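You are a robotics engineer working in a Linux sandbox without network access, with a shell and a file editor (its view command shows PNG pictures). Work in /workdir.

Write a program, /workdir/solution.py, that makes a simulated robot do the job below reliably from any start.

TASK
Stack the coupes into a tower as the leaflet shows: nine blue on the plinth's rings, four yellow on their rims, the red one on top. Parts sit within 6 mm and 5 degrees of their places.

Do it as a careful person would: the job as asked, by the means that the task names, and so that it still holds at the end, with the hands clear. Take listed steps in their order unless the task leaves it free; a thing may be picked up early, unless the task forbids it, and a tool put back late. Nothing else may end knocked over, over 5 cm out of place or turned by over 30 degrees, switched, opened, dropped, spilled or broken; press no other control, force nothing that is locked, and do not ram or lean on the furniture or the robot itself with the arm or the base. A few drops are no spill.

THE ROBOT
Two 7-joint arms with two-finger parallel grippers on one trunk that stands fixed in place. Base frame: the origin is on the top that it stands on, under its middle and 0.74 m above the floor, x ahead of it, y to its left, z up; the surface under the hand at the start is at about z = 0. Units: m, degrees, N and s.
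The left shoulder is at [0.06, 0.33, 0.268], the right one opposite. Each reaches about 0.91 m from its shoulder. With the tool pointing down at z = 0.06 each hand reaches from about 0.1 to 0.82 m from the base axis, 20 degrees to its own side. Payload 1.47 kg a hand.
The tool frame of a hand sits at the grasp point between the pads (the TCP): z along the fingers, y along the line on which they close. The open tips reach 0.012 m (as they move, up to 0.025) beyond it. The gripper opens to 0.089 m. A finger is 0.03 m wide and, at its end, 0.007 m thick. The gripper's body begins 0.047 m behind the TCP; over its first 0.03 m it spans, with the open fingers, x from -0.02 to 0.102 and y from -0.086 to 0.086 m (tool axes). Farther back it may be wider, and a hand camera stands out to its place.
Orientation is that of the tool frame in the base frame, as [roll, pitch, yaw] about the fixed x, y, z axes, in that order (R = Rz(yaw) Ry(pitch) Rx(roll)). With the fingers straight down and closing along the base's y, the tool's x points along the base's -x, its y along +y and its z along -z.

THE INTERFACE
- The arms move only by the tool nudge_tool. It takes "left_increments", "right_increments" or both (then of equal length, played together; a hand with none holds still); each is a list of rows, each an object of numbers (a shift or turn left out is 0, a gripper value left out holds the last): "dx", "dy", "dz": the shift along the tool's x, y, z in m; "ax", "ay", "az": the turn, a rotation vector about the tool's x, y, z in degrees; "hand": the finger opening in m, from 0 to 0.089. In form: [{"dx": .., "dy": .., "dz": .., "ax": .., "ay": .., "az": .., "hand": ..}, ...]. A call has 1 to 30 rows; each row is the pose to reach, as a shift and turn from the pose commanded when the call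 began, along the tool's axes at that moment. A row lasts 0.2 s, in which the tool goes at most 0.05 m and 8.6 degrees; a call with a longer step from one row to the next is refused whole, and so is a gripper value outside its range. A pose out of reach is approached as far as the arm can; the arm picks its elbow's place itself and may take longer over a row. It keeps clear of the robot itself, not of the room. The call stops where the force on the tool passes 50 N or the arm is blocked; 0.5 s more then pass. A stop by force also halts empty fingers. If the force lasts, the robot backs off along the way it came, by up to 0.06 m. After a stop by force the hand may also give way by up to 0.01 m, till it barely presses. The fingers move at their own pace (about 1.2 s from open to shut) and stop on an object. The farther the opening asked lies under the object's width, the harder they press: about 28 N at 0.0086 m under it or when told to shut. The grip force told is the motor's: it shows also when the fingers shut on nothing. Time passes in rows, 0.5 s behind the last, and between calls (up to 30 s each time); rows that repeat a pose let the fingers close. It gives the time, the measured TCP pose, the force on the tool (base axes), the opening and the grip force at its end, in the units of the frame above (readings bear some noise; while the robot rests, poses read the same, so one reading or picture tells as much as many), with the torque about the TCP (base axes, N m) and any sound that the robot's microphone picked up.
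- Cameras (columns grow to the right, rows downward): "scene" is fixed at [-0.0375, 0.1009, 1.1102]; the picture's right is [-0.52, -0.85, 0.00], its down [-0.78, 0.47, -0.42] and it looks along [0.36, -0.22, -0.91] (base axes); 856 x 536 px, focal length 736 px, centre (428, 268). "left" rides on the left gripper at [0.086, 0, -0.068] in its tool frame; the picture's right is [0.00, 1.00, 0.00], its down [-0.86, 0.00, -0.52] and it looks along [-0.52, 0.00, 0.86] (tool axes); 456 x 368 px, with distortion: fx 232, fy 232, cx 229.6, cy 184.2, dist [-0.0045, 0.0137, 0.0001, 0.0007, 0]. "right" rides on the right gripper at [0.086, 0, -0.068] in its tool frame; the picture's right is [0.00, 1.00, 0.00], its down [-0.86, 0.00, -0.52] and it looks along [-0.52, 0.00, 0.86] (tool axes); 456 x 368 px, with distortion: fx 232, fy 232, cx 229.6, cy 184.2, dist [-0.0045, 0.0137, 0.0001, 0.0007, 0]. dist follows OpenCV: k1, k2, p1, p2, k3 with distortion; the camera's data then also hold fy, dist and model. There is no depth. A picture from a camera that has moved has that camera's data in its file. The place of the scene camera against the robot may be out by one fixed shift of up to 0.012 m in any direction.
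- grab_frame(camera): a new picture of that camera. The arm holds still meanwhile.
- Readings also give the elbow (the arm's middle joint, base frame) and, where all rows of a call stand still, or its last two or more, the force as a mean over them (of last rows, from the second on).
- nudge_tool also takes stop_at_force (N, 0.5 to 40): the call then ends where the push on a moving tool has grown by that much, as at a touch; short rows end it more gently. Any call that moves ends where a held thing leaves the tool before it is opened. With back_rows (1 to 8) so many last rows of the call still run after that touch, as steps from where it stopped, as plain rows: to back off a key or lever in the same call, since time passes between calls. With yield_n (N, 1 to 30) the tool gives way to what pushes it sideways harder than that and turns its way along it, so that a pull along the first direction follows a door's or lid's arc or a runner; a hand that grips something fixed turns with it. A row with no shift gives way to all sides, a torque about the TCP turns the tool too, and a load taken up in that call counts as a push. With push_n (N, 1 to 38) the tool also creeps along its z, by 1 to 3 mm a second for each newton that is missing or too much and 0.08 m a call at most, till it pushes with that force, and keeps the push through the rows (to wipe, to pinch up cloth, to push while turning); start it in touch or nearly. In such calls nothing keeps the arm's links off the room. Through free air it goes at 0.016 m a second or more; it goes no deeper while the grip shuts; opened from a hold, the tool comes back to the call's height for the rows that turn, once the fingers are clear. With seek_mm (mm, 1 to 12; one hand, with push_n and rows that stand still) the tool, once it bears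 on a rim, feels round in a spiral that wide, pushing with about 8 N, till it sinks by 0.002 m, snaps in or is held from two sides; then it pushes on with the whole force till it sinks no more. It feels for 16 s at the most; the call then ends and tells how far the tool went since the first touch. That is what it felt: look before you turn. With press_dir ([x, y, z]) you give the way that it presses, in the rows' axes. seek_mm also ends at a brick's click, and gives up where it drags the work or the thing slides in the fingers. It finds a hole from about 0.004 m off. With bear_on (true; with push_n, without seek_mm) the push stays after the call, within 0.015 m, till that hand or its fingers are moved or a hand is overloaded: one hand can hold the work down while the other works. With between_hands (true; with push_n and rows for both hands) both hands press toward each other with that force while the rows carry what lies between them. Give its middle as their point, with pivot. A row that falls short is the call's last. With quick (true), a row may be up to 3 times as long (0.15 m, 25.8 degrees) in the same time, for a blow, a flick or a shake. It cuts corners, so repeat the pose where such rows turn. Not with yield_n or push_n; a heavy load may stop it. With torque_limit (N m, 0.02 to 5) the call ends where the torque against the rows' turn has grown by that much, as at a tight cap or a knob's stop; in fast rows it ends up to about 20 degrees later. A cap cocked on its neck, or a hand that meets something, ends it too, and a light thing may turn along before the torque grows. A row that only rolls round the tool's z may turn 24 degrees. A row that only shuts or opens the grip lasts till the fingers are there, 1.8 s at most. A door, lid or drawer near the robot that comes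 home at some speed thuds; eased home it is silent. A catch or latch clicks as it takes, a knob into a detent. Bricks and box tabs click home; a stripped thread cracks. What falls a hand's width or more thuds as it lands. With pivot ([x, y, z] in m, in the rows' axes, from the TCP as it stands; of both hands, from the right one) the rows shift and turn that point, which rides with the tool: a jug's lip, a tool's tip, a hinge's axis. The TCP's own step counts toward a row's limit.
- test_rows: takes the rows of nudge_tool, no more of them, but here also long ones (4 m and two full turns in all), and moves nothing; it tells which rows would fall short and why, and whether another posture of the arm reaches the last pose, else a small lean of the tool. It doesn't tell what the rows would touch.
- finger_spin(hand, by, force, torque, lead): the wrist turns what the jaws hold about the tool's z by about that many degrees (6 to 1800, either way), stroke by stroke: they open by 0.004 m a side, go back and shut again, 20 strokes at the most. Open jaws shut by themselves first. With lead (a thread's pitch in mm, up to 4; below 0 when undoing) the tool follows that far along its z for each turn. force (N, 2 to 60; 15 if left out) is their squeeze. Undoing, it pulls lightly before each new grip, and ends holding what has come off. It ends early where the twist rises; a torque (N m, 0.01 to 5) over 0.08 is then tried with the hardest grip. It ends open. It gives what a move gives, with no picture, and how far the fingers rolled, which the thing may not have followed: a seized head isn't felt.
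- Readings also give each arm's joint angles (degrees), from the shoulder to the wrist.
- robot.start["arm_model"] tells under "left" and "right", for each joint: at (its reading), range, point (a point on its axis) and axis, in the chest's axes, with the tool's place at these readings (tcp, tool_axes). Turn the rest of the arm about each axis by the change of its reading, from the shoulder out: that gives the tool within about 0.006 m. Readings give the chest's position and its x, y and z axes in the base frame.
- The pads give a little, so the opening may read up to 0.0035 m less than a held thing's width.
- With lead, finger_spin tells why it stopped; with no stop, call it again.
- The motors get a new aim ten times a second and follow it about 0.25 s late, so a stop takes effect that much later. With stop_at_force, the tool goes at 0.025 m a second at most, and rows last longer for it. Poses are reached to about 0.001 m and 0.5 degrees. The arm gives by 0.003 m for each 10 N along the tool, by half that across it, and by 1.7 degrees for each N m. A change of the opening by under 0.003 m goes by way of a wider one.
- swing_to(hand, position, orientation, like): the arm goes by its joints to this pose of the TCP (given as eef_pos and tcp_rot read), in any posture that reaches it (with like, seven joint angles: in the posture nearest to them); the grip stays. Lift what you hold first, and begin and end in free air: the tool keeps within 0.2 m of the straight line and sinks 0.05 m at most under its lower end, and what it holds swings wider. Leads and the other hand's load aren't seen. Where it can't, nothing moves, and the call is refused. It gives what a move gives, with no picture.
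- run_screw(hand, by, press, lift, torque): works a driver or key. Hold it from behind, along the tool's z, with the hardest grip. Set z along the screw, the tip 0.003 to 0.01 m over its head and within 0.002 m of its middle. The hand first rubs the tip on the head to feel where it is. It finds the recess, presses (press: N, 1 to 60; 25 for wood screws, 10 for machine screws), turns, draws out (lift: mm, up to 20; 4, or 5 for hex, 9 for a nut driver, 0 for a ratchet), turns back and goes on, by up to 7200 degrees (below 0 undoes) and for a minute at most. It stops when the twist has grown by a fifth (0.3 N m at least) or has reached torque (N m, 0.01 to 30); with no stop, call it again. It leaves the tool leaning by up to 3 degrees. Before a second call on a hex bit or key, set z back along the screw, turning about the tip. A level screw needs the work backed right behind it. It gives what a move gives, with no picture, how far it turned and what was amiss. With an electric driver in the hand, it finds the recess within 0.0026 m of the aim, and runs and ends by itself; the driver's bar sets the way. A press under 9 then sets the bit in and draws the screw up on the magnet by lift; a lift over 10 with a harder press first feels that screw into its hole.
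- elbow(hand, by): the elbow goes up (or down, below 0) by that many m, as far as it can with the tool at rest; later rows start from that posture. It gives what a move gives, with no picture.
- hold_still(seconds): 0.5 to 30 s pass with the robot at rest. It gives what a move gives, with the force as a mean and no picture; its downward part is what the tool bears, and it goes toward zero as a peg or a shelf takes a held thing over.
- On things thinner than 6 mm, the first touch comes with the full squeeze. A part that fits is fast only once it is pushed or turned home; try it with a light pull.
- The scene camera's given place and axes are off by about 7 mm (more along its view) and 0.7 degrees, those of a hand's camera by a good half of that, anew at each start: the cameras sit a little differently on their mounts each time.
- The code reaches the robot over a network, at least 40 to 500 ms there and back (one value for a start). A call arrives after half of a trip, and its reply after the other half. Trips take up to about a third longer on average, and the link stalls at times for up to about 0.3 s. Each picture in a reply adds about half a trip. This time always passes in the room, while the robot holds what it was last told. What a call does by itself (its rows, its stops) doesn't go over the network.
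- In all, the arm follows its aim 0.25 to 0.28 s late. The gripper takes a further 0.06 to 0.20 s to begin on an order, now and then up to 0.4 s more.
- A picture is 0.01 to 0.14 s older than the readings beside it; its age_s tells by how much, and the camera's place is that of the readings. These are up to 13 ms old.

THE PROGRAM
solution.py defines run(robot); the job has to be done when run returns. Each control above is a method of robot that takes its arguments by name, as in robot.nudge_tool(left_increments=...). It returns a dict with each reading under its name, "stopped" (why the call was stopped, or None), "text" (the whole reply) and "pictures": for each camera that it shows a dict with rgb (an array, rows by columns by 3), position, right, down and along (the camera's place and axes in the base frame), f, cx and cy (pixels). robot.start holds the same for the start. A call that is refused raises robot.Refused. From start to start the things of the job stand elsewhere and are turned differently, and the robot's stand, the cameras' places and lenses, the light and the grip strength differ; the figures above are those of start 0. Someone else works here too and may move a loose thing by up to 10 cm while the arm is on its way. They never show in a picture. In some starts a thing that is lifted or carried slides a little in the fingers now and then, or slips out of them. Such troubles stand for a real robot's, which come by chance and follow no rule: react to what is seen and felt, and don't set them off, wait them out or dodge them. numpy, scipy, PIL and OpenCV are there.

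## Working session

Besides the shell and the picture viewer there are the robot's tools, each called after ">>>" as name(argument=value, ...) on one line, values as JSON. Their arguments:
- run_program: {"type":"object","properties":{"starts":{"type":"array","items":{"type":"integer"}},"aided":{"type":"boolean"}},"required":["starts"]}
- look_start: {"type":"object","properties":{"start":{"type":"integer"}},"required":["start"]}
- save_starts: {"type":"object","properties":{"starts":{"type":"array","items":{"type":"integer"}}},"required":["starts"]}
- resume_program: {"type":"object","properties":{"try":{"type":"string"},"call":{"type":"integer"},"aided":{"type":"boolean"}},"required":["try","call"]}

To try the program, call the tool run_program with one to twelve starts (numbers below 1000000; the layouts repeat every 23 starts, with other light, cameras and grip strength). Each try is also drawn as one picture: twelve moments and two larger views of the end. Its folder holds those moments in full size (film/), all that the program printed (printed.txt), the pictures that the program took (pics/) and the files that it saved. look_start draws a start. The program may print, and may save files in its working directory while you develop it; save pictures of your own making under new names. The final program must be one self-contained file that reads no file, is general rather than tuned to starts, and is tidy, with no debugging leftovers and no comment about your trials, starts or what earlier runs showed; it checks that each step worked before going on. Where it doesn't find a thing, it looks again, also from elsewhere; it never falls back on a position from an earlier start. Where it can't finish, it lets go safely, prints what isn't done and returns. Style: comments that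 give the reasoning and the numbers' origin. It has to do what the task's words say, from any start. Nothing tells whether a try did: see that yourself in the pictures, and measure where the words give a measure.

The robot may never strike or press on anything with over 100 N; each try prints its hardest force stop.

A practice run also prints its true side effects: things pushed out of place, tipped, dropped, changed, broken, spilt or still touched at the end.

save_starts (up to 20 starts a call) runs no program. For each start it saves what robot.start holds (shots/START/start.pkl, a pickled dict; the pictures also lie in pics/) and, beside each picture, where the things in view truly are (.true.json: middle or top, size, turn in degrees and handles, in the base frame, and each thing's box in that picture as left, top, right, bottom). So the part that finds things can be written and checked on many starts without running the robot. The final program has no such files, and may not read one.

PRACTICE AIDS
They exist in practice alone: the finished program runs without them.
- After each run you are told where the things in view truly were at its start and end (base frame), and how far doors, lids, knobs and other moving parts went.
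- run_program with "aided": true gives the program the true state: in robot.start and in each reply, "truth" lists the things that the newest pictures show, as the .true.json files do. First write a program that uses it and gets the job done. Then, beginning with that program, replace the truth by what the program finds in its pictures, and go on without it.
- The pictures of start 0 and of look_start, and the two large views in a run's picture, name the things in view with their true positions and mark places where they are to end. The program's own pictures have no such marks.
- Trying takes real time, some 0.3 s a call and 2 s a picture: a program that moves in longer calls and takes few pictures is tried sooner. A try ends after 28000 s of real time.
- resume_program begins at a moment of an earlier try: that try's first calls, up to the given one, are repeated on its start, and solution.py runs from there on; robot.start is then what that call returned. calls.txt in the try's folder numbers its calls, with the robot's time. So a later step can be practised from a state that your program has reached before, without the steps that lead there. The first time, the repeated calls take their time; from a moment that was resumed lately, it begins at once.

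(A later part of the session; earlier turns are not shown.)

>>> run_program(starts=[141,142,145,147,148,152,153,154,155,160,128], aided=true)

```text
start 141: the program ran to its end; ended at 1438 s after 852 calls; force stops 0; side effects: none; picture: runs/017_start141/film.png
truly, at the start (base frame, m): slate plinth middle [0.223, -0.096, 0.006], turned -78.0 degrees; blue coupe middle [0.389, 0.161, 0.039], turned -10.0 degrees; blue coupe middle [0.423, -0.151, 0.039], turned -73.0 degrees; blue coupe middle [0.572, -0.347, 0.039], turned 170.0 degrees; blue coupe middle [0.231, 0.098, 0.039], turned -52.0 degrees; blue coupe middle [0.213, -0.322, 0.039], turned 125.0 degrees; blue coupe middle [0.282, 0.259, 0.039], turned 60.0 degrees; blue coupe middle [0.308, -0.29, 0.039], turned 119.0 degrees; blue coupe middle [0.417, -0.029, 0.039], turned -70.0 degrees; blue coupe middle [0.388, -0.515, 0.039], turned -130.0 degrees; yellow coupe middle [0.141, 0.154, 0.039], turned 15.0 degrees; yellow coupe middle [0.412, -0.387, 0.039], turned -6.0 degrees; yellow coupe middle [0.483, 0.244, 0.039], turned 164.0 degrees; red coupe middle [0.391, 0.258, 0.039], turned 133.0 degrees; leaflet middle [0.593, -0.07, 0.133], turned -84.0 degrees
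truly, at the end (base frame, m): slate plinth middle [0.223, -0.096, 0.006], turned -78.0 degrees; blue coupe middle [0.282, -0.085, 0.051], turned -46.0 degrees; blue coupe middle [0.175, -0.169, 0.051], turned 162.0 degrees; blue coupe middle [0.162, -0.111, 0.051], turned -41.0 degrees; blue coupe middle [0.208, -0.038, 0.051], turned 59.0 degrees; blue coupe middle [0.235, -0.157, 0.051], turned 166.0 degrees; blue coupe middle [0.269, -0.024, 0.051], turned 14.0 degrees; blue coupe middle [0.297, -0.143, 0.051], turned -178.0 degrees; blue coupe middle [0.222, -0.098, 0.051], turned -23.0 degrees; blue coupe middle [0.148, -0.05, 0.051], turned -27.0 degrees; yellow coupe middle [0.247, -0.059, 0.129], turned 6.0 degrees; yellow coupe middle [0.199, -0.134, 0.129], turned 30.0 degrees; yellow coupe middle [0.258, -0.121, 0.129], turned -142.0 degrees; yellow coupe middle [0.186, -0.073, 0.129], turned 174.0 degrees; red coupe middle [0.222, -0.097, 0.207], turned -172.0 degrees
Trouble: there is no room for the coupe as it is held now.
Trouble: there is no room for the coupe as it is held now.
Trouble: there is no room for the coupe as it is held now.
Trouble: there is no room for the coupe as it is held now.
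Trouble: there is no room for the coupe as it is held now.
Trouble: the blue coupe slipped out.
Trouble: the coupe met something on its way in.
Trouble: the coupe met something on its way in.
Trouble: there is no room for the coupe as it is held now.
Trouble: there is no room for the coupe as it is held now.
Trouble: there is no room for the coupe as it is held now.
Trouble: there is no room for the coupe as it is held now.
Trouble: there is no room for the coupe as it is held now.
Trouble: the blue coupe slipped out.
Trouble: there is no room for the coupe as it is held now.
Trouble: there is no room for the coupe as it is held now.
Trouble: there is no room for the coupe as it is held now.
The tower stands.

start 142: the program ran to its end; ended at 582 s after 395 calls; force stops 0; side effects: none; picture: runs/017_start142/film.png
truly, at the start (base frame, m): slate plinth middle [0.246, -0.003, 0.006], turned -84.0 degrees; blue coupe middle [0.309, 0.293, 0.039], turned -24.0 degrees; blue coupe middle [0.286, -0.205, 0.039], turned 10.0 degrees; blue coupe middle [0.428, -0.18, 0.039], turned 9.0 degrees; blue coupe middle [0.428, 0.427, 0.039], turned 138.0 degrees; blue coupe middle [0.439, -0.27, 0.039], turned -177.0 degrees; blue coupe middle [0.399, 0.293, 0.039], turned 88.0 degrees; blue coupe middle [0.324, -0.361, 0.039], turned 91.0 degrees; blue coupe middle [0.108, 0.168, 0.039], turned -42.0 degrees; blue coupe middle [0.472, -0.397, 0.039], turned 74.0 degrees; yellow coupe middle [0.241, 0.401, 0.039], turned 143.0 degrees; yellow coupe middle [0.181, -0.286, 0.039], turned 116.0 degrees; yellow coupe middle [0.183, 0.301, 0.039], turned 67.0 degrees; yellow coupe middle [0.435, -0.065, 0.039], turned 103.0 degrees; red coupe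 middle [0.2, 0.212, 0.039], turned -71.0 degrees; leaflet middle [0.614, -0.018, 0.133], turned -89.0 degrees
truly, at the end (base frame, m): slate plinth middle [0.246, -0.003, 0.006], turned -84.0 degrees; blue coupe middle [0.177, 0.052, 0.051], turned -54.0 degrees; blue coupe middle [0.238, 0.059, 0.051], turned -58.0 degrees; blue coupe middle [0.3, 0.067, 0.051], turned 53.0 degrees; blue coupe middle [0.19, -0.071, 0.051], turned 55.0 degrees; blue coupe middle [0.244, -0.003, 0.051], turned -118.0 degrees; blue coupe middle [0.183, -0.01, 0.051], turned 26.0 degrees; blue coupe middle [0.306, 0.004, 0.051], turned 154.0 degrees; blue coupe middle [0.313, -0.056, 0.051], turned -54.0 degrees; blue coupe middle [0.25, -0.063, 0.051], turned 128.0 degrees; yellow coupe middle [0.218, -0.036, 0.129], turned 62.0 degrees; yellow coupe middle [0.272, 0.032, 0.129], turned 81.0 degrees; yellow coupe middle [0.28, -0.031, 0.129], turned 40.0 degrees; yellow coupe middle [0.211, 0.024, 0.129], turned 95.0 degrees; red coupe middle [0.245, -0.002, 0.207], turned -126.0 degrees
Trouble: the fingers did not close on a bowl.
The tower stands.

start 145: the program ran to its end; ended at 663 s after 374 calls; force stops 0; side effects: none; picture: runs/017_start145/film.png
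truly, at the start (base frame, m): slate plinth middle [0.296, 0.007, 0.006], turned -92.0 degrees; blue coupe middle [0.467, 0.113, 0.039], turned -104.0 degrees; blue coupe middle [0.08, -0.139, 0.039], turned -11.0 degrees; blue coupe middle [0.277, -0.42, 0.039], turned -30.0 degrees; blue coupe middle [0.244, 0.392, 0.039], turned -115.0 degrees; blue coupe middle [0.228, -0.223, 0.039], turned -81.0 degrees; blue coupe middle [0.415, 0.39, 0.039], turned -2.0 degrees; blue coupe middle [0.478, -0.445, 0.039], turned -165.0 degrees; blue coupe middle [0.12, 0.071, 0.039], turned -137.0 degrees; blue coupe middle [0.302, -0.321, 0.039], turned -11.0 degrees; yellow coupe middle [0.27, 0.297, 0.039], turned 179.0 degrees; yellow coupe middle [0.35, -0.174, 0.039], turned -169.0 degrees; yellow coupe middle [0.399, 0.232, 0.039], turned 43.0 degrees; yellow coupe middle [0.38, -0.27, 0.039], turned -176.0 degrees; red coupe middle [0.511, 0.331, 0.039], turned 36.0 degrees; leaflet middle [0.624, -0.004, 0.133], turned -90.0 degrees
truly, at the end (base frame, m): slate plinth middle [0.296, 0.007, 0.006], turned -92.0 degrees; blue coupe middle [0.293, 0.006, 0.051], turned -121.0 degrees; blue coupe middle [0.233, -0.054, 0.051], turned 8.0 degrees; blue coupe middle [0.234, 0.07, 0.051], turned 52.0 degrees; blue coupe middle [0.354, 0.005, 0.051], turned -178.0 degrees; blue coupe middle [0.356, 0.067, 0.051], turned -56.0 degrees; blue coupe middle [0.295, 0.068, 0.051], turned -60.0 degrees; blue coupe middle [0.293, -0.055, 0.051], turned -91.0 degrees; blue coupe middle [0.354, -0.058, 0.051], turned -77.0 degrees; blue coupe middle [0.233, 0.009, 0.051], turned 45.0 degrees; yellow coupe middle [0.323, -0.026, 0.129], turned 124.0 degrees; yellow coupe middle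 [0.264, 0.038, 0.129], turned -169.0 degrees; yellow coupe middle [0.263, -0.023, 0.129], turned -2.0 degrees; yellow coupe middle [0.326, 0.037, 0.129], turned -129.0 degrees; red coupe middle [0.293, 0.007, 0.207], turned 64.0 degrees
Trouble: the blue coupe is not where it was seen.
The tower stands.

start 147: the program ran to its end; ended at 704 s after 435 calls; force stops 0; side effects: none; picture: runs/017_start147/film.png
truly, at the start (base frame, m): slate plinth middle [0.295, 0.0, 0.006], turned -90.0 degrees; blue coupe middle [0.228, 0.168, 0.039], turned -94.0 degrees; blue coupe middle [0.46, -0.031, 0.039], turned -175.0 degrees; blue coupe middle [0.369, -0.393, 0.039], turned 92.0 degrees; blue coupe middle [0.239, 0.257, 0.039], turned 128.0 degrees; blue coupe middle [0.491, -0.327, 0.039], turned 135.0 degrees; blue coupe middle [0.286, 0.43, 0.039], turned -150.0 degrees; blue coupe middle [0.426, 0.194, 0.039], turned -73.0 degrees; blue coupe middle [0.209, -0.297, 0.039], turned 64.0 degrees; yellow coupe middle [0.106, 0.214, 0.039], turned -147.0 degrees; yellow coupe middle [0.347, -0.23, 0.039], turned -21.0 degrees; yellow coupe middle [0.317, 0.162, 0.039], turned 35.0 degrees; yellow coupe middle [0.137, -0.043, 0.039], turned 81.0 degrees; red coupe middle [0.396, 0.338, 0.039], turned 82.0 degrees; leaflet middle [0.614, -0.005, 0.133], turned -89.0 degrees
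truly, at the end (base frame, m): slate plinth middle [0.295, 0.0, 0.006], turned -90.0 degrees; blue coupe middle [0.355, -0.063, 0.051], turned -2.0 degrees; blue coupe middle [0.232, -0.064, 0.051], turned -167.0 degrees; blue coupe middle [0.232, 0.062, 0.051], turned 155.0 degrees; blue coupe middle [0.356, 0.062, 0.051], turned 117.0 degrees; blue coupe middle [0.232, -0.001, 0.051], turned -165.0 degrees; blue coupe middle [0.354, -0.001, 0.051], turned 121.0 degrees; blue coupe middle [0.295, -0.063, 0.051], turned 60.0 degrees; blue coupe middle [0.293, -0.001, 0.051], turned -114.0 degrees; blue coupe middle [0.295, 0.061, 0.051], turned 118.0 degrees; yellow coupe middle [0.324, 0.03, 0.129], turned -122.0 degrees; yellow coupe middle [0.264, 0.03, 0.129], turned 24.0 degrees; yellow coupe middle [0.325, -0.032, 0.129], turned 24.0 degrees; yellow coupe middle [0.264, -0.031, 0.129], turned 96.0 degrees; red coupe middle [0.294, -0.002, 0.207], turned 20.0 degrees
Trouble: the blue coupe slipped out.
The tower stands.

start 148: the program ran to its end; ended at 525 s after 385 calls; force stops 0; side effects: none; picture: runs/017_start148/film.png
truly, at the start (base frame, m): slate plinth middle [0.345, -0.013, 0.006], turned 92.0 degrees; blue coupe middle [0.331, 0.332, 0.039], turned 4.0 degrees; blue coupe middle [0.044, -0.127, 0.039], turned -15.0 degrees; blue coupe middle [0.378, -0.484, 0.039], turned 157.0 degrees; blue coupe middle [0.369, 0.236, 0.039], turned 132.0 degrees; blue coupe middle [0.384, -0.211, 0.039], turned 14.0 degrees; blue coupe middle [0.215, 0.153, 0.039], turned 60.0 degrees; blue coupe middle [0.277, -0.206, 0.039], turned -76.0 degrees; blue coupe middle [0.522, 0.248, 0.039], turned 92.0 degrees; blue coupe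 middle [0.198, -0.363, 0.039], turned 150.0 degrees; yellow coupe middle [0.414, 0.147, 0.039], turned 163.0 degrees; yellow coupe middle [0.147, 0.0, 0.039], turned -109.0 degrees; yellow coupe middle [0.485, 0.334, 0.039], turned 61.0 degrees; yellow coupe middle [0.454, -0.381, 0.039], turned -173.0 degrees; red coupe middle [0.23, 0.247, 0.039], turned -180.0 degrees; leaflet middle [0.623, -0.08, 0.133], turned -91.0 degrees
truly, at the end (base frame, m): slate plinth middle [0.345, -0.013, 0.006], turned 92.0 degrees; blue coupe middle [0.407, -0.008, 0.051], turned -39.0 degrees; blue coupe middle [0.405, 0.052, 0.051], turned -78.0 degrees; blue coupe middle [0.284, -0.014, 0.051], turned -131.0 degrees; blue coupe middle [0.345, -0.013, 0.051], turned 106.0 degrees; blue coupe middle [0.281, 0.047, 0.051], turned 27.0 degrees; blue coupe middle [0.286, -0.077, 0.051], turned 66.0 degrees; blue coupe middle [0.343, 0.05, 0.051], turned -43.0 degrees; blue coupe middle [0.347, -0.074, 0.051], turned 63.0 degrees; blue coupe middle [0.41, -0.071, 0.051], turned 122.0 degrees; yellow coupe middle [0.315, -0.044, 0.129], turned -168.0 degrees; yellow coupe middle [0.313, 0.018, 0.129], turned -137.0 degrees; yellow coupe middle [0.377, -0.042, 0.129], turned 3.0 degrees; yellow coupe middle [0.375, 0.021, 0.129], turned -118.0 degrees; red coupe middle [0.346, -0.013, 0.207], turned 139.0 degrees
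The tower stands.

start 152: the program ran to its end; ended at 659 s after 430 calls; force stops 0; side effects: none; picture: runs/017_start152/film.png
truly, at the start (base frame, m): slate plinth middle [0.338, -0.103, 0.006], turned -77.0 degrees; blue coupe middle [0.322, 0.073, 0.039], turned -178.0 degrees; blue coupe middle [0.168, -0.293, 0.039], turned 166.0 degrees; blue coupe middle [0.212, -0.474, 0.039], turned -82.0 degrees; blue coupe middle [0.334, 0.336, 0.039], turned 162.0 degrees; blue coupe middle [0.334, -0.469, 0.039], turned 165.0 degrees; blue coupe middle [0.13, 0.112, 0.039], turned 139.0 degrees; blue coupe middle [0.507, -0.38, 0.039], turned -111.0 degrees; blue coupe middle [0.433, 0.104, 0.039], turned 104.0 degrees; blue coupe middle [0.316, -0.345, 0.039], turned 9.0 degrees; yellow coupe middle [0.42, 0.276, 0.039], turned 95.0 degrees; yellow coupe middle [0.088, -0.139, 0.039], turned -37.0 degrees; yellow coupe middle [0.22, 0.164, 0.039], turned 171.0 degrees; yellow coupe middle [0.44, -0.538, 0.039], turned -74.0 degrees; red coupe middle [0.164, 0.266, 0.039], turned 44.0 degrees; leaflet middle [0.619, -0.087, 0.133], turned -89.0 degrees
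truly, at the end (base frame, m): slate plinth middle [0.338, -0.103, 0.006], turned -77.0 degrees; blue coupe middle [0.264, -0.056, 0.051], turned 179.0 degrees; blue coupe middle [0.384, -0.027, 0.051], turned 146.0 degrees; blue coupe middle [0.412, -0.147, 0.051], turned -11.0 degrees; blue coupe middle [0.322, -0.043, 0.051], turned 112.0 degrees; blue coupe middle [0.35, -0.163, 0.051], turned -136.0 degrees; blue coupe middle [0.292, -0.177, 0.051], turned 149.0 degrees; blue coupe middle [0.398, -0.087, 0.051], turned -60.0 degrees; blue coupe middle [0.277, -0.117, 0.051], turned 73.0 degrees; blue coupe middle [0.338, -0.103, 0.051], turned 55.0 degrees; yellow coupe middle [0.36, -0.066, 0.129], turned 42.0 degrees; yellow coupe middle [0.376, -0.127, 0.129], turned -86.0 degrees; yellow coupe middle [0.317, -0.141, 0.129], turned -173.0 degrees; yellow coupe middle [0.301, -0.079, 0.129], turned -167.0 degrees; red coupe middle [0.338, -0.103, 0.207], turned 13.0 degrees
Trouble: the red coupe is not where it was seen.
The tower stands.

start 153: the program ran to its end; ended at 332 s after 209 calls; force stops 5, the hardest at 59 N; side effects: none; picture: runs/017_start153/film.png
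truly, at the start (base frame, m): slate plinth middle [0.294, -0.018, 0.006], turned -90.0 degrees; blue coupe middle [0.446, 0.195, 0.039], turned 55.0 degrees; blue coupe middle [0.034, -0.123, 0.039], turned 176.0 degrees; blue coupe middle [0.33, -0.375, 0.039], turned -77.0 degrees; blue coupe middle [0.212, 0.339, 0.039], turned -96.0 degrees; blue coupe middle [0.341, -0.281, 0.039], turned 147.0 degrees; blue coupe middle [0.221, 0.196, 0.039], turned -22.0 degrees; blue coupe middle [0.149, -0.258, 0.039], turned -66.0 degrees; blue coupe middle [0.461, 0.078, 0.039], turned 27.0 degrees; blue coupe middle [0.446, -0.426, 0.039], turned 180.0 degrees; yellow coupe middle [0.316, 0.244, 0.039], turned 105.0 degrees; yellow coupe middle [0.247, -0.195, 0.039], turned 121.0 degrees; yellow coupe middle [0.212, 0.444, 0.039], turned -159.0 degrees; yellow coupe middle [0.481, -0.166, 0.039], turned 173.0 degrees; red coupe middle [0.139, 0.025, 0.039], turned -165.0 degrees; leaflet middle [0.625, 0.058, 0.133], turned -90.0 degrees
truly, at the end (base frame, m): slate plinth middle [0.294, -0.018, 0.006], turned -90.0 degrees; blue coupe middle [0.446, 0.195, 0.039], turned 55.0 degrees; blue coupe middle [0.034, -0.123, 0.039], turned 176.0 degrees; blue coupe middle [0.33, -0.375, 0.039], turned -77.0 degrees; blue coupe middle [0.212, 0.339, 0.039], turned -96.0 degrees; blue coupe middle [0.341, -0.281, 0.039], turned 147.0 degrees; blue coupe middle [0.221, 0.196, 0.039], turned -22.0 degrees; blue coupe middle [0.149, -0.258, 0.039], turned -66.0 degrees; blue coupe middle [0.461, 0.078, 0.039], turned 27.0 degrees; blue coupe middle [0.446, -0.426, 0.039], turned 180.0 degrees; yellow coupe middle [0.316, 0.244, 0.039], turned 105.0 degrees; yellow coupe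 middle [0.247, -0.195, 0.039], turned 121.0 degrees; yellow coupe middle [0.212, 0.444, 0.039], turned -159.0 degrees; yellow coupe middle [0.481, -0.166, 0.039], turned 173.0 degrees; red coupe middle [0.139, 0.025, 0.039], turned -165.0 degrees
Trouble: the plinth's rings were not seen well enough.
Trouble: the left arm stopped: stopped in row 27 (left hand): the force on the tool passed its limit at 57 N (the readings are from after the stop); the commanded pose is now the measured one.
Trouble: the left arm stopped: it fell short.
Trouble: the left arm stopped: stopped in row 18 (left hand): the force on the tool passed its limit at 59 N (the readings are from after the stop); the commanded pose is now the measured one.
Trouble: the plinth's rings were not seen well enough.
Trouble: the left arm stopped: stopped in row 27 (left hand): the force on the tool passed its limit at 57 N (the readings are from after the stop); the commanded pose is now the measured one.
Trouble: the left arm stopped: it fell short.
Trouble: the left arm stopped: stopped in row 18 (left hand): the force on the tool passed its limit at 59 N (the readings are from after the stop); the commanded pose is now the measured one.
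Not done: blue at [-1.0, -1.0], blue at [-1.0, 0.0], blue at [-1.0, 1.0], blue at [0.0, -1.0], blue at [0.0, 0.0], blue at [0.0, 1.0], blue at [1.0, -1.0], blue at [1.0, 0.0], blue at [1.0, 1.0], yellow at [-0.5, -0.5], yellow at [-0.5, 0.5], yellow at [0.5, -0.5], yellow at [0.5, 0.5], red at [0.0, 0.0].

start 154: the program ran to its end; ended at 697 s after 405 calls; force stops 0; side effects: none; picture: runs/017_start154/film.png
truly, at the start (base frame, m): slate plinth middle [0.298, -0.021, 0.006], turned -1.0 degrees; blue coupe middle [0.084, 0.128, 0.039], turned 56.0 degrees; blue coupe middle [0.393, -0.513, 0.039], turned -111.0 degrees; blue coupe middle [0.458, -0.221, 0.039], turned -46.0 degrees; blue coupe middle [0.177, 0.17, 0.039], turned -30.0 degrees; blue coupe middle [0.374, -0.347, 0.039], turned -46.0 degrees; blue coupe middle [0.228, 0.322, 0.039], turned -104.0 degrees; blue coupe middle [0.203, -0.383, 0.039], turned -167.0 degrees; blue coupe middle [0.409, 0.16, 0.039], turned -42.0 degrees; blue coupe middle [0.088, -0.164, 0.039], turned 107.0 degrees; yellow coupe middle [0.28, 0.165, 0.039], turned -52.0 degrees; yellow coupe middle [0.194, -0.186, 0.039], turned -27.0 degrees; yellow coupe middle [0.358, 0.336, 0.039], turned -117.0 degrees; yellow coupe middle [0.295, -0.248, 0.039], turned -145.0 degrees; red coupe middle [0.526, 0.228, 0.039], turned 87.0 degrees; leaflet middle [0.614, -0.035, 0.133], turned -91.0 degrees
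truly, at the end (base frame, m): slate plinth middle [0.298, -0.021, 0.006], turned -1.0 degrees; blue coupe middle [0.299, 0.039, 0.051], turned 148.0 degrees; blue coupe middle [0.297, -0.083, 0.051], turned -23.0 degrees; blue coupe middle [0.235, -0.02, 0.051], turned -3.0 degrees; blue coupe middle [0.296, -0.023, 0.051], turned -62.0 degrees; blue coupe middle [0.238, 0.041, 0.051], turned 14.0 degrees; blue coupe middle [0.36, 0.036, 0.051], turned -43.0 degrees; blue coupe middle [0.359, -0.024, 0.051], turned -103.0 degrees; blue coupe middle [0.357, -0.085, 0.051], turned -8.0 degrees; blue coupe middle [0.234, -0.082, 0.051], turned 85.0 degrees; yellow coupe middle [0.265, -0.053, 0.129], turned -76.0 degrees; yellow coupe middle [0.329, 0.006, 0.129], turned -12.0 degrees; yellow coupe middle [0.328, -0.055, 0.129], turned 179.0 degrees; yellow coupe middle [0.268, 0.011, 0.129], turned -121.0 degrees; red coupe middle [0.297, -0.023, 0.207], turned 24.0 degrees
The tower stands.

start 155: the program ran to its end; ended at 583 s after 372 calls; force stops 0; side effects: none; picture: runs/017_start155/film.png
truly, at the start (base frame, m): slate plinth middle [0.383, -0.004, 0.006], turned 90.0 degrees; blue coupe middle [0.204, 0.182, 0.039], turned 166.0 degrees; blue coupe middle [0.086, -0.23, 0.039], turned -54.0 degrees; blue coupe middle [0.139, -0.045, 0.039], turned 74.0 degrees; blue coupe middle [0.296, 0.213, 0.039], turned 57.0 degrees; blue coupe middle [0.445, -0.185, 0.039], turned -133.0 degrees; blue coupe middle [0.393, 0.241, 0.039], turned -109.0 degrees; blue coupe middle [0.328, -0.322, 0.039], turned -171.0 degrees; blue coupe middle [0.447, 0.349, 0.039], turned 155.0 degrees; blue coupe middle [0.35, -0.199, 0.039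], turned 46.0 degrees; yellow coupe middle [0.113, 0.17, 0.039], turned -77.0 degrees; yellow coupe middle [0.423, -0.285, 0.039], turned -174.0 degrees; yellow coupe middle [0.308, 0.37, 0.039], turned 57.0 degrees; yellow coupe middle [0.224, -0.236, 0.039], turned 155.0 degrees; red coupe middle [0.143, 0.048, 0.039], turned 60.0 degrees; leaflet middle [0.615, 0.007, 0.133], turned -91.0 degrees
truly, at the end (base frame, m): slate plinth middle [0.383, -0.004, 0.006], turned 90.0 degrees; blue coupe middle [0.445, -0.065, 0.051], turned 121.0 degrees; blue coupe middle [0.446, -0.004, 0.051], turned -128.0 degrees; blue coupe middle [0.321, -0.066, 0.051], turned 92.0 degrees; blue coupe middle [0.321, 0.058, 0.051], turned 25.0 degrees; blue coupe middle [0.444, 0.058, 0.051], turned -179.0 degrees; blue coupe middle [0.383, 0.057, 0.051], turned -140.0 degrees; blue coupe middle [0.384, -0.064, 0.051], turned -128.0 degrees; blue coupe middle [0.32, -0.004, 0.051], turned 108.0 degrees; blue coupe middle [0.383, -0.003, 0.051], turned 66.0 degrees; yellow coupe middle [0.353, -0.035, 0.129], turned -48.0 degrees; yellow coupe middle [0.353, 0.028, 0.129], turned -136.0 degrees; yellow coupe middle [0.413, 0.028, 0.129], turned 2.0 degrees; yellow coupe middle [0.415, -0.034, 0.129], turned -177.0 degrees; red coupe middle [0.383, -0.003, 0.207], turned 74.0 degrees
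The tower stands.

start 160: the program ran to its end; ended at 1830 s after 1058 calls; force stops 0; side effects: none; picture: runs/017_start160/film.png
truly, at the start (base frame, m): slate plinth middle [0.261, -0.004, 0.006], turned 178.0 degrees; blue coupe middle [0.102, 0.163, 0.039], turned -35.0 degrees; blue coupe middle [0.147, -0.18, 0.039], turned 76.0 degrees; blue coupe middle [0.271, -0.173, 0.039], turned -66.0 degrees; blue coupe middle [0.27, 0.294, 0.039], turned -63.0 degrees; blue coupe middle [0.53, -0.287, 0.039], turned 90.0 degrees; blue coupe middle [0.321, 0.421, 0.039], turned 7.0 degrees; blue coupe middle [0.361, -0.313, 0.039], turned -25.0 degrees; blue coupe middle [0.44, 0.167, 0.039], turned 152.0 degrees; blue coupe middle [0.201, -0.323, 0.039], turned 151.0 degrees; yellow coupe middle [0.195, 0.184, 0.039], turned 31.0 degrees; yellow coupe middle [0.196, -0.41, 0.039], turned 174.0 degrees; yellow coupe middle [0.418, 0.356, 0.039], turned 57.0 degrees; yellow coupe middle [0.431, -0.033, 0.039], turned 31.0 degrees; red coupe middle [0.351, 0.193, 0.039], turned 173.0 degrees; leaflet middle [0.603, 0.041, 0.133], turned -92.0 degrees
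truly, at the end (base frame, m): slate plinth middle [0.261, -0.004, 0.006], turned 178.0 degrees; blue coupe middle [0.262, 0.057, 0.051], turned -160.0 degrees; blue coupe middle [0.2, 0.06, 0.051], turned 88.0 degrees; blue coupe middle [0.198, -0.002, 0.051], turned -135.0 degrees; blue coupe middle [0.257, -0.066, 0.051], turned -117.0 degrees; blue coupe middle [0.323, -0.007, 0.051], turned 147.0 degrees; blue coupe middle [0.319, -0.069, 0.051], turned -75.0 degrees; blue coupe middle [0.259, -0.004, 0.051], turned 28.0 degrees; blue coupe middle [0.195, -0.064, 0.051], turned 159.0 degrees; blue coupe middle [0.324, 0.055, 0.051], turned -144.0 degrees; yellow coupe middle [0.293, 0.026, 0.129], turned -2.0 degrees; yellow coupe middle [0.23, 0.028, 0.129], turned -80.0 degrees; yellow coupe middle [0.289, -0.037, 0.129], turned 95.0 degrees; yellow coupe middle [0.227, -0.033, 0.129], turned 51.0 degrees; red coupe middle [0.26, -0.005, 0.207], turned -122.0 degrees
Trouble: the blue coupe slipped out.
Trouble: the coupe is not where it was let go.
Trouble: the blue coupe slipped out.
Trouble: the fingers met something on their way down.
Trouble: the fingers met something on their way down.
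Trouble: the fingers met something on their way down.
Trouble: the fingers met something on their way down.
Trouble: the fingers met something on their way down.
Trouble: the fingers met something on their way down.
Trouble: the fingers met something on their way down.
Trouble: the fingers met something on their way down.
Trouble: the fingers met something on their way down.
Trouble: the fingers met something on their way down.
Trouble: the fingers met something on their way down.
Trouble: the coupe is not where it was let go.
Trouble: the blue coupe slipped out.
Trouble: the blue coupe slipped out.
Trouble: the coupe is not where it was let go.
The tower stands.

start 128: the program ran to its end; ended at 573 s after 403 calls; force stops 0; side effects: none; picture: runs/017_start128/film.png
truly, at the start (base frame, m): slate plinth middle [0.233, -0.078, 0.006], turned -177.0 degrees; blue coupe middle [0.012, 0.109, 0.039], turned -91.0 degrees; blue coupe middle [0.257, -0.281, 0.039], turned 53.0 degrees; blue coupe middle [0.031, -0.151, 0.039], turned 8.0 degrees; blue coupe middle [0.329, 0.419, 0.039], turned -174.0 degrees; blue coupe middle [0.156, 0.153, 0.039], turned 108.0 degrees; blue coupe middle [0.295, -0.498, 0.039], turned 83.0 degrees; blue coupe middle [0.243, 0.211, 0.039], turned 79.0 degrees; blue coupe middle [0.373, -0.439, 0.039], turned -84.0 degrees; yellow coupe middle [0.419, 0.278, 0.039], turned -164.0 degrees; yellow coupe middle [0.357, -0.29, 0.039], turned 50.0 degrees; yellow coupe middle [0.394, 0.123, 0.039], turned -22.0 degrees; yellow coupe middle [0.491, -0.301, 0.039], turned -22.0 degrees; red coupe middle [0.253, 0.123, 0.039], turned -3.0 degrees; leaflet middle [0.554, -0.016, 0.133], turned -93.0 degrees
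truly, at the end (base frame, m): slate plinth middle [0.233, -0.078, 0.006], turned -177.0 degrees; blue coupe middle [0.169, -0.08, 0.051], turned -176.0 degrees; blue coupe middle [0.297, -0.134, 0.051], turned 66.0 degrees; blue coupe middle [0.229, -0.016, 0.051], turned -59.0 degrees; blue coupe middle [0.232, -0.078, 0.051], turned 96.0 degrees; blue coupe middle [0.172, -0.143, 0.051], turned 123.0 degrees; blue coupe middle [0.235, -0.139, 0.051], turned 72.0 degrees; blue coupe middle [0.294, -0.072, 0.051], turned 167.0 degrees; blue coupe middle [0.166, -0.018, 0.051], turned 41.0 degrees; blue coupe middle [0.291, -0.01, 0.051], turned -17.0 degrees; yellow coupe middle [0.265, -0.107, 0.129], turned 132.0 degrees; yellow coupe middle [0.2, -0.046, 0.129], turned 45.0 degrees; yellow coupe middle [0.202, -0.109, 0.129], turned -32.0 degrees; yellow coupe middle [0.262, -0.043, 0.129], turned 37.0 degrees; red coupe middle [0.231, -0.078, 0.207], turned 3.0 degrees
Trouble: the blue coupe can't be got as planned.
The tower stands.
```

```bash
cat /tmp/b.out; cat /workdir/runs/016_start140/dbg.txt | cut -c1-200
```

```text
8 OK  done=14 worst=0.3 carries=17 t=592 sw=33  cpu 42 no=3 tr=0
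9 OK  done=14 worst=0.3 carries=16 t=524 sw=7  cpu 40 no=1 tr=0
10 OK  done=14 worst=0.3 carries=15 t=517 sw=20  cpu 35 no=3 tr=0
11 OK  done=14 worst=0.3 carries=16 t=577 sw=43  cpu 40 no=5 tr=0
12 OK  done=14 worst=0.3 carries=16 t=573 sw=32  cpu 40 no=0 tr=0
13 OK  done=14 worst=0.3 carries=16 t=557 sw=14  cpu 39 no=3 tr=0
14 OK  done=14 worst=0.3 carries=16 t=594 sw=43  cpu 38 no=4 tr=0
15 OK  done=14 worst=0.3 carries=17 t=577 sw=25  cpu 50 no=40 tr=0
16 OK  done=14 worst=0.3 carries=17 t=564 sw=12  cpu 43 no=16 tr=0
17 OK  done=14 worst=0.3 carries=16 t=526 sw=16  cpu 39 no=6 tr=0
18 OK  done=14 worst=0.3 carries=17 t=608 sw=39  cpu 40 no=0 tr=0
19 OK  done=14 worst=0.3 carries=17 t=604 sw=29  cpu 41 no=0 tr=0
20 OK  done=14 worst=0.3 carries=15 t=525 sw=24  cpu 34 no=0 tr=0
21 OK  done=14 worst=0.3 carries=17 t=650 sw=50  cpu 52 no=28 tr=0
22 OK  done=14 worst=0.3 carries=17 t=571 sw=11  cpu 38 no=0 tr=0
24 OK  done=14 worst=0.3 carries=16 t=553 sw=27  cpu 38 no=7 tr=0
27 OK  done=14 worst=0.3 carries=17 t=544 sw=9  cpu 41 no=4 tr=0
[0] room: leaflet [0.53 0.04 0.  ] walls [-0.58   0.608] 0.52
[0] home left [  0.32   0.48   0.36 180.     0.    30.  ] [  8.21 -39.21 -25.   125.3  -15.5   91.12  18.01]
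[0] home right [  0.32  -0.48   0.36 180.     0.   -30.  ] [  8.23 -39.25 -25.   125.32 -15.52  91.15  18.05]
[10] cal left 0.27 167 [0.2547 0.026  2.5685]
[13] cal left 0.21 168 [0.2541 0.025  2.5445]
[18] cal left 0.22 169 [0.2537 0.0251 2.5331]
[18] room: leaflet [ 0.53   0.048 -3.   ] walls [-0.572  0.608] 0.52
[18] home left [  0.32   0.48   0.36 180.     0.    30.  ] [  8.21 -39.21 -25.   125.3  -15.5   91.12  18.01]
[18] home right [  0.34  -0.43   0.36 180.     0.   -20.  ] [ 18.23 -39.25 -25.   125.32 -15.52  91.15  18.05]
[24] cal right 0.26 214 [0.2534 0.0269 2.311 ]
[27] cal right 0.15 190 [0.2531 0.0223 2.2791]
[30] cal right 0.23 210 [0.2568 0.0223 2.2736]
[30] room: leaflet [ 0.53   0.048 -3.   ] walls [-0.572  0.608] 0.51
[34] cal scene 0.36 213 [0.2599 0.0056 2.3014]
[34] cal scene 0.36 213 [0.2599 0.0056 2.3022]
[34] room: leaflet [0.522 0.048 0.   ] walls [-0.624  0.616] 0.82
[34] home left [  0.32   0.48   0.36 180.     0.    30.  ] [  8.21 -39.21 -25.   125.3  -15.5   91.12  18.01]
[34] home right [  0.32  -0.48   0.36 180.     0.   -30.  ] [  8.23 -39.25 -25.   125.32 -15.52  91.15  18.05]
[34]   new blue [0.292 0.223 0.   ] scene 1.0
[34]   new blue [0.316 0.438 0.   ] scene 1.0
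[34]   new blue [ 0.301 -0.319  0.   ] scene 1.0
[34]   new blue [ 0.446 -0.035  0.   ] scene 1.0
[34]   new blue [ 0.257 -0.152  0.   ] scene 0.95
[34]   new blue [ 0.185 -0.246  0.   ] scene 1.0
[34]   new blue [0.069 0.211 0.   ] scene 0.96
[34]   new blue [0.065 0.107 0.   ] scene 0.84
[34]   new yellow [ 0.409 -0.185  0.   ] scene 1.0
[34]   new yellow [0.432 0.222 0.   ] scene 1.0
[34]   new yellow [ 0.094 -0.173  0.   ] scene 1.0
[34]   new yellow [0.508 0.322 0.   ] scene 0.85
[34]   new red [0.402 0.416 0.   ] scene 1.0
[34]   new blue [ 0.581 -0.287  0.   ] right 1.0
[34] front [ 1. -1.] [25.7 25.7 13.1 13.2] 
 [[0.9 0.9 0.5 0.9 0.9 0.9 0.9 0.9 0.9 0.9 0.2 0.9 0.9 0.2]
 [0.9 0.9 0.2 0.9 0.9 0.9 0.9 0.9 0.9 0.9 0.2 0.9 0.9 0.2]]
[34] plinth at [0.2548 0.0243 2.5234], rings fit to 0.17 mm; leaflet at [0.522 0.048 0.   ]; middle -0.004
[38]   new yellow [ 0.039 -0.103  0.   ] scene 1.0
[38] TROUBLE the yellow coupe is not where it was seen [  0.1    -0.143   0.139 179.98   19.98   77.773] 
[50] pick left blue [0.0678 0.2098 0.    ] moved [-0.2 -0.9  0. ] 0.98 gap 0.0556 27.8 twist -28 pitch 20.0 swivels [None, None, -50] [None, 0, 0]
[60]   held [-0.6  0.3  0. ] tilt 0.4 0.84 gap 0.0556
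[63]   down True [ 0.5 -0.5  0.4]
[66] None: off by [ 0.  -0.1  0. ] mm 0.95 left 134.0 [0.32 0.31 0.  ]
[72] pick left blue [0.2918 0.2231 0.    ] moved [ 0.8 -0.1  0. ] 0.97 gap 0.0558 28.1 twist 0 pitch 0.0 swivels [None, None, None] [None, None, None]
[76]   held [ 0.7 -1.1  1.4] tilt 0.4 0.96 gap 0.0558
[76]   plinth 143 [-0.3  0.1  0. ]
[79]   down True [ 0.2 -0.2  2. ]
[80]   held [0.5 0.5 0.7] tilt 0.3 0.94 gap 0.0558
[83] blue at [-1.0, 1.0]: off by [ 0.4  0.5 -0. ] mm 0.85 left 164.8 [0.1902 0.0836 0.012 ]
[89] pick left blue [0.0654 0.106  0.    ] moved [ 0.8 -0.4  0. ] 0.98 gap 0.0556 28.2 twist 14 pitch 0.0 swivels [None, None, None] [None, None, None]
[93]   held [0.7 0.  0.7] tilt 0.9 0.89 gap 0.0553
[96]   down True [ 0.3 -0.2  1.7]
[97]   held [-0.3 -0.3  0.7] tilt 0.7 0.93 gap 0.0553
[100] blue at [-1.0, 0.0]: off by [-0.2 -0.3 -0. ] mm 0.91 left 194.6 [0.1929 0.0216 0.012 ]
[106] pick left blue [0.3205 0.3098 0.    ] moved [-0.1  0.6  0. ] 0.97 gap 0.0553 27.7 twist 29 pitch 0.0 swivels [None, None, None] [None, None, None]
[110]   held [ 0.5 -0.6  1.6] tilt 0.2 0.94 gap 0.0541
[113]   down True [ 0.4 -0.4  2.1]
[114]   held [-0.6  0.5  1.1] tilt 0.4 0.94 gap 0.0541
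[117] blue at [-1.0, -1.0]: off by [-0.6  0.2 -0. ] mm 0.96 left 226.5 [ 0.1956 -0.0403  0.012 ]
[125] pick left blue [ 0.4467 -0.034   0.    ] moved [-0.3  1.5  0. ] 1.0 gap 0.0551 28.2 twist 15 pitch 0.0 swivels [None, None, None] [None, None, None]
[129]   held [ 0.7 -1.7  1.1] tilt 0.9 0.92 gap 0.0551
[132]   down True [-0.1 -0.2  1.3]
[133]   held [-0.6  0.7  0.8] tilt 0.2 0.91 gap 0.0551
[136] blue at [0.0, 1.0]: off by [-1.   0.8 -0. ] mm 0.95 left 258.2 [0.2521 0.0863 0.012 ]
[142] pick left blue [0.3146 0.4387 0.    ] moved [-0.7  0.5  0. ] 1.0 gap 0.0554 27.9 twist 0 pitch 0.0 swivels [None, None, None] [None, None, None]
[146]   held [ 1.  -0.4  1.7] tilt 0.6 0.98 gap 0.0554
[149]   down True [ 0.1 -0.2  2.6]
[150]   held [-0.5  0.1  0.9] tilt 0.6 0.95 gap 0.0554
[153] blue at [1.0, 1.0]: off by [-0.7  0.1 -0. ] mm 0.95 left 289.8 [0.314 0.089 0.012]
[162] pick right blue [ 0.2582 -0.1519  0.    ] moved [ 0.3 -0.1  0. ] 0.98 gap 0.0556 28.0 twist 0 pitch 0.0 swivels [None, None, None] [None, None, None]
[166]   held [ 1.  -1.1  2.3] tilt 1.6 0.78 gap 0.0556
[169]   down True [-0.9  0.4  3.4]
[170]   held [0.5 0.2 2. ] tilt 0.7 0.86 gap 0.0556
[173] blue at [0.0, 0.0]: off by [-1.1  0.7 -0. ] mm 0.91 right 327.9 [0.2548 0.0243 0.012 ]
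[181] pick right blue [ 0.3022 -0.3192  0.    ] moved [0.9 0.1 0. ] 1.0 gap 0.0547 27.8 twist -104 pitch 0.0 swivels [None, None, None] [None, None, None]
[185]   held [ 0.6 -0.1  2.9] tilt 1.9 0.86 gap 0.0547
[188]   down True [0.5 0.2 3.2]
[189]   held [-0.5  0.2  2.7] tilt 0.1 0.9 gap 0.0547
[192] blue at [1.0, 0.0]: off by [-0.8  1.  -0. ] mm 0.91 right 361.2 [0.3168 0.0271 0.012 ]
[198] pick right blue [ 0.5815 -0.2867  0.    ] moved [1.  0.6 0. ] 0.97 gap 0.0543 27.5 twist -90 pitch 0.0 swivels [None, None, None] [None, None, None]
[202]   held [ 0.9 -0.6  8.7] tilt 0.3 0.93 gap 0.0535
[205]   down True [-0.3 -0.1  1.9]
[206]   held [-0.6  0.5  1. ] tilt 0.5 0.89 gap 0.0535
[209] blue at [0.0, -1.0]: off by [-1.2  0.6 -0. ] mm 0.84 right 393.4 [ 0.2576 -0.0376  0.012 ]
[209]   no fetch left [ 0.187 -0.246  0.   ] 15 0 -> [ 0.32  -0.035  0.012] 12 [-0.002  0.26   0.044  0.216] [  0.19  -0.25   0.27 180.     0.   -62.6 ]
[217] pick left blue [ 0.186  -0.2459  0.    ] moved [-0.6  0.5  0. ] 0.91 gap 0.0541 28.0 twist 75 pitch 0.0 swivels [None, None, None] [None, None, None]
[221]   held [0.3 0.1 2.5] tilt 0.6 0.93 gap 0.0541
[224]   down True [0.3 0.1 2.1]
[225]   held [-0.5  0.2  1. ] tilt 0.8 0.92 gap 0.0541
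[228] blue at [1.0, -1.0]: off by [-0.3  0.6 -0. ] mm 0.98 left 430.6 [ 0.3195 -0.0349  0.012 ]
[240]   tower blue at [-1.0, -1.0] 0.82 [-0.9  0.3  0. ] [-1.5  0.6 -0. ]
[240]   tower blue at [-1.0, 0.0] 0.76 [-0.7  0.   0. ] [-0.9 -0.3 -0. ]
[240]   tower blue at [-1.0, 1.0] 0.91 [-1.   0.4  0. ] [-0.6  0.8 -0. ]
[240]   tower blue at [0.0, -1.0] 0.75 [-1.5  0.3  0. ] [-2.7  0.9 -0. ]
[240]   tower blue at [0.0, 0.0] 0.63 [-1.   0.6  0. ] [-2.1  1.3 -0. ]
[240]   tower blue at [0.0, 1.0] 0.89 [-0.6  0.1  0. ] [-1.6  0.9 -0. ]
[240]   tower blue at [1.0, -1.0] 0.75 [-0.7 -0.1  0. ] [-1.1  0.5 -0. ]
[240]   tower blue at [1.0, 0.0] 0.84 [-0.9  0.4  0. ] [-1.7  1.3 -0. ]
[240]   tower blue at [1.0, 1.0] 0.82 [-0.4  0.2  0. ] [-1.1  0.3 -0. ]
[248] pick left yellow [0.4321 0.223  0.    ] moved [-0.7  1.3  0. ] 0.86 gap 0.0551 28.4 twist 29 pitch 0.0 swivels [None, None, None] [None, None, None]
[252]   held [0.6 0.3 0.7] tilt 0.9 0.96 gap 0.0551
[255]   down True [-0.2  0.1  1.3]
[256]   held [-0.4 -0.3  0.6] tilt 0.4 0.94 gap 0.0539
[259] yellow at [-0.5, 0.5]: off by [-1.1 -0.3  0. ] mm 0.88 left 480.3 [0.2225 0.054  0.09  ]
[265] pick left yellow [0.5069 0.3233 0.    ] moved [-0.1  0.8  0. ] 0.91 gap 0.0544 28.0 twist 15 pitch 0.0 swivels [None, None, None] [None, None, None]
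[269]   held [ 0.6 -0.4  0.7] tilt 0.8 0.93 gap 0.0544
[272]   down True [0.2 0.3 1.1]
[273]   held [0.  0.5 0.8] tilt 0.1 0.93 gap 0.0544
[276] yellow at [-0.5, -0.5]: off by [-0.4  1.3  0. ] mm 0.91 left 510.1 [ 0.2252 -0.008   0.09  ]
[288] pick right yellow [ 0.0409 -0.104   0.    ] moved [ 2.  -1.1  0. ] 0.89 gap 0.0551 28.0 twist -134 pitch 0.0 swivels [0, None, None] [None, None, None]
[292]   held [ 1.  -0.9  0.3] tilt 0.8 0.93 gap 0.0551
[295]   down True [0.  0.2 1.1]
[296]   held [-0.5  0.8  0.6] tilt 0.4 0.96 gap 0.0551
[299] yellow at [0.5, 0.5]: off by [-0.6  0.7  0. ] mm 0.91 right 549.6 [0.2844 0.0567 0.09  ]
[307] pick right yellow [ 0.4105 -0.1849  0.    ] moved [1.4 0.4 0. ] 0.98 gap 0.0557 28.3 twist -104 pitch 0.0 swivels [None, None, None] [None, None, None]
[311]   held [0.3 0.1 1.5] tilt 0.9 0.88 gap 0.0557
[314]   down True [-0.1  0.7  2.6]
[315]   held [-0.4  0.4  1.1] tilt 2.0 0.95 gap 0.0557
[318] yellow at [0.5, -0.5]: off by [ 0.3 -0.2  0. ] mm 0.88 right 577.9 [ 0.2872 -0.0053  0.09  ]
[330]   tower blue at [-1.0, -1.0] 0.91 [-0.1 -0.3  0. ] [-0.8 -0.  -0. ]
[330]   tower blue at [-1.0, 0.0] 0.81 [-0.5 -0.7  0. ] [-0.7 -1.1 -0. ]
[330]   tower blue at [-1.0, 1.0] 0.92 [-0.6 -0.5  0. ] [-0.2 -0.  -0. ]
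[330]   tower blue at [0.0, -1.0] 0.69 [-0.2 -0.3  0. ] [-1.4  0.3 -0. ]
[330]   tower blue at [0.0, 1.0] 0.72 [-0.1 -0.5  0. ] [-1.1  0.3 -0. ]
[330]   tower blue at [1.0, -1.0] 0.8 [ 0.1 -0.6  0. ] [-0.2 -0.  -0. ]
[330]   tower blue at [1.0, 0.0] 0.74 [ 0.  -0.1  0. ] [-0.8  0.9 -0. ]
[330]   tower blue at [1.0, 1.0] 0.86 [ 0.1 -0.4  0. ] [-0.5 -0.3 -0. ]
[330]   tower yellow at [-0.5, -0.5] 0.75 [-0.6 -0.5  0. ] [-0.9  0.9  0. ]
[330]   tower yellow at [-0.5, 0.5] 0.78 [-0.2 -0.3  0. ] [-1.3 -0.7  0. ]
[330]   tower yellow at [0.5, -0.5] 0.82 [-0.8 -0.2  0. ] [-0.5 -0.3  0. ]
[330]   tower yellow at [0.5, 0.5] 0.77 [-0.6  0.   0. ] [-1.2  0.8  0. ]
[338] pick left red [0.4007 0.4173 0.    ] moved [-0.4 -0.2  0. ] 1.0 gap 0.0557 27.4 twist 15 pitch 0.0 swivels [None, None, None] [None, None, None]
[342]   held [-0.1 -0.9  0.7] tilt 1.1 0.96 gap 0.0539
[345]   down True [-0.2 -0.3  1.2]
[346]   held [0.2 0.4 0.6] tilt 0.3 0.94 gap 0.0539
[349] red at [0.0, 0.0]: off by [-0.2  0.4  0. ] mm 1.0 left 631.0 [0.2548 0.0243 0.168 ]
[361]   tower blue at [-1.0, -1.0] 0.89 [-0.5  0.3  0. ] [-1.2  0.5 -0. ]
[361]   tower blue at [-1.0, 0.0] 0.84 [-0.5 -0.   0. ] [-0.7 -0.3 -0. ]
[361]   tower blue at [-1.0, 1.0] 0.94 [-1.   0.4  0. ] [-0.7  0.9 -0. ]
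[361]   tower blue at [0.0, -1.0] 0.83 [-0.8  0.2  0. ] [-1.9  0.8 -0. ]
[361]   tower blue at [0.0, 1.0] 0.85 [-1.1  0.1  0. ] [-2.   0.9 -0. ]
[361]   tower blue at [1.0, -1.0] 0.88 [-0.4  0.   0. ] [-0.7  0.6 -0. ]
[361]   tower blue at [1.0, 0.0] 0.75 [-0.6  0.3  0. ] [-1.4  1.2 -0. ]
[361]   tower blue at [1.0, 1.0] 0.87 [-0.3  0.2  0. ] [-1.   0.3 -0. ]
[361]   tower yellow at [-0.5, -0.5] 0.84 [-0.5  0.1  0. ] [-0.9  1.4  0. ]
[361]   tower yellow at [-0.5, 0.5] 0.93 [-0.6  0.3  0. ] [-1.7 -0.   0. ]
[361]   tower yellow at [0.5, -0.5] 0.95 [-1.1  0.6  0. ] [-0.7  0.4  0. ]
[361]   tower yellow at [0.5, 0.5] 0.91 [-1.   0.8  0. ] [-1.5  1.5  0. ]
[361]   tower red at [0.0, 0.0] 0.98 [-0.4  0.2  0. ] [-0.6  0.6  0. ]
```

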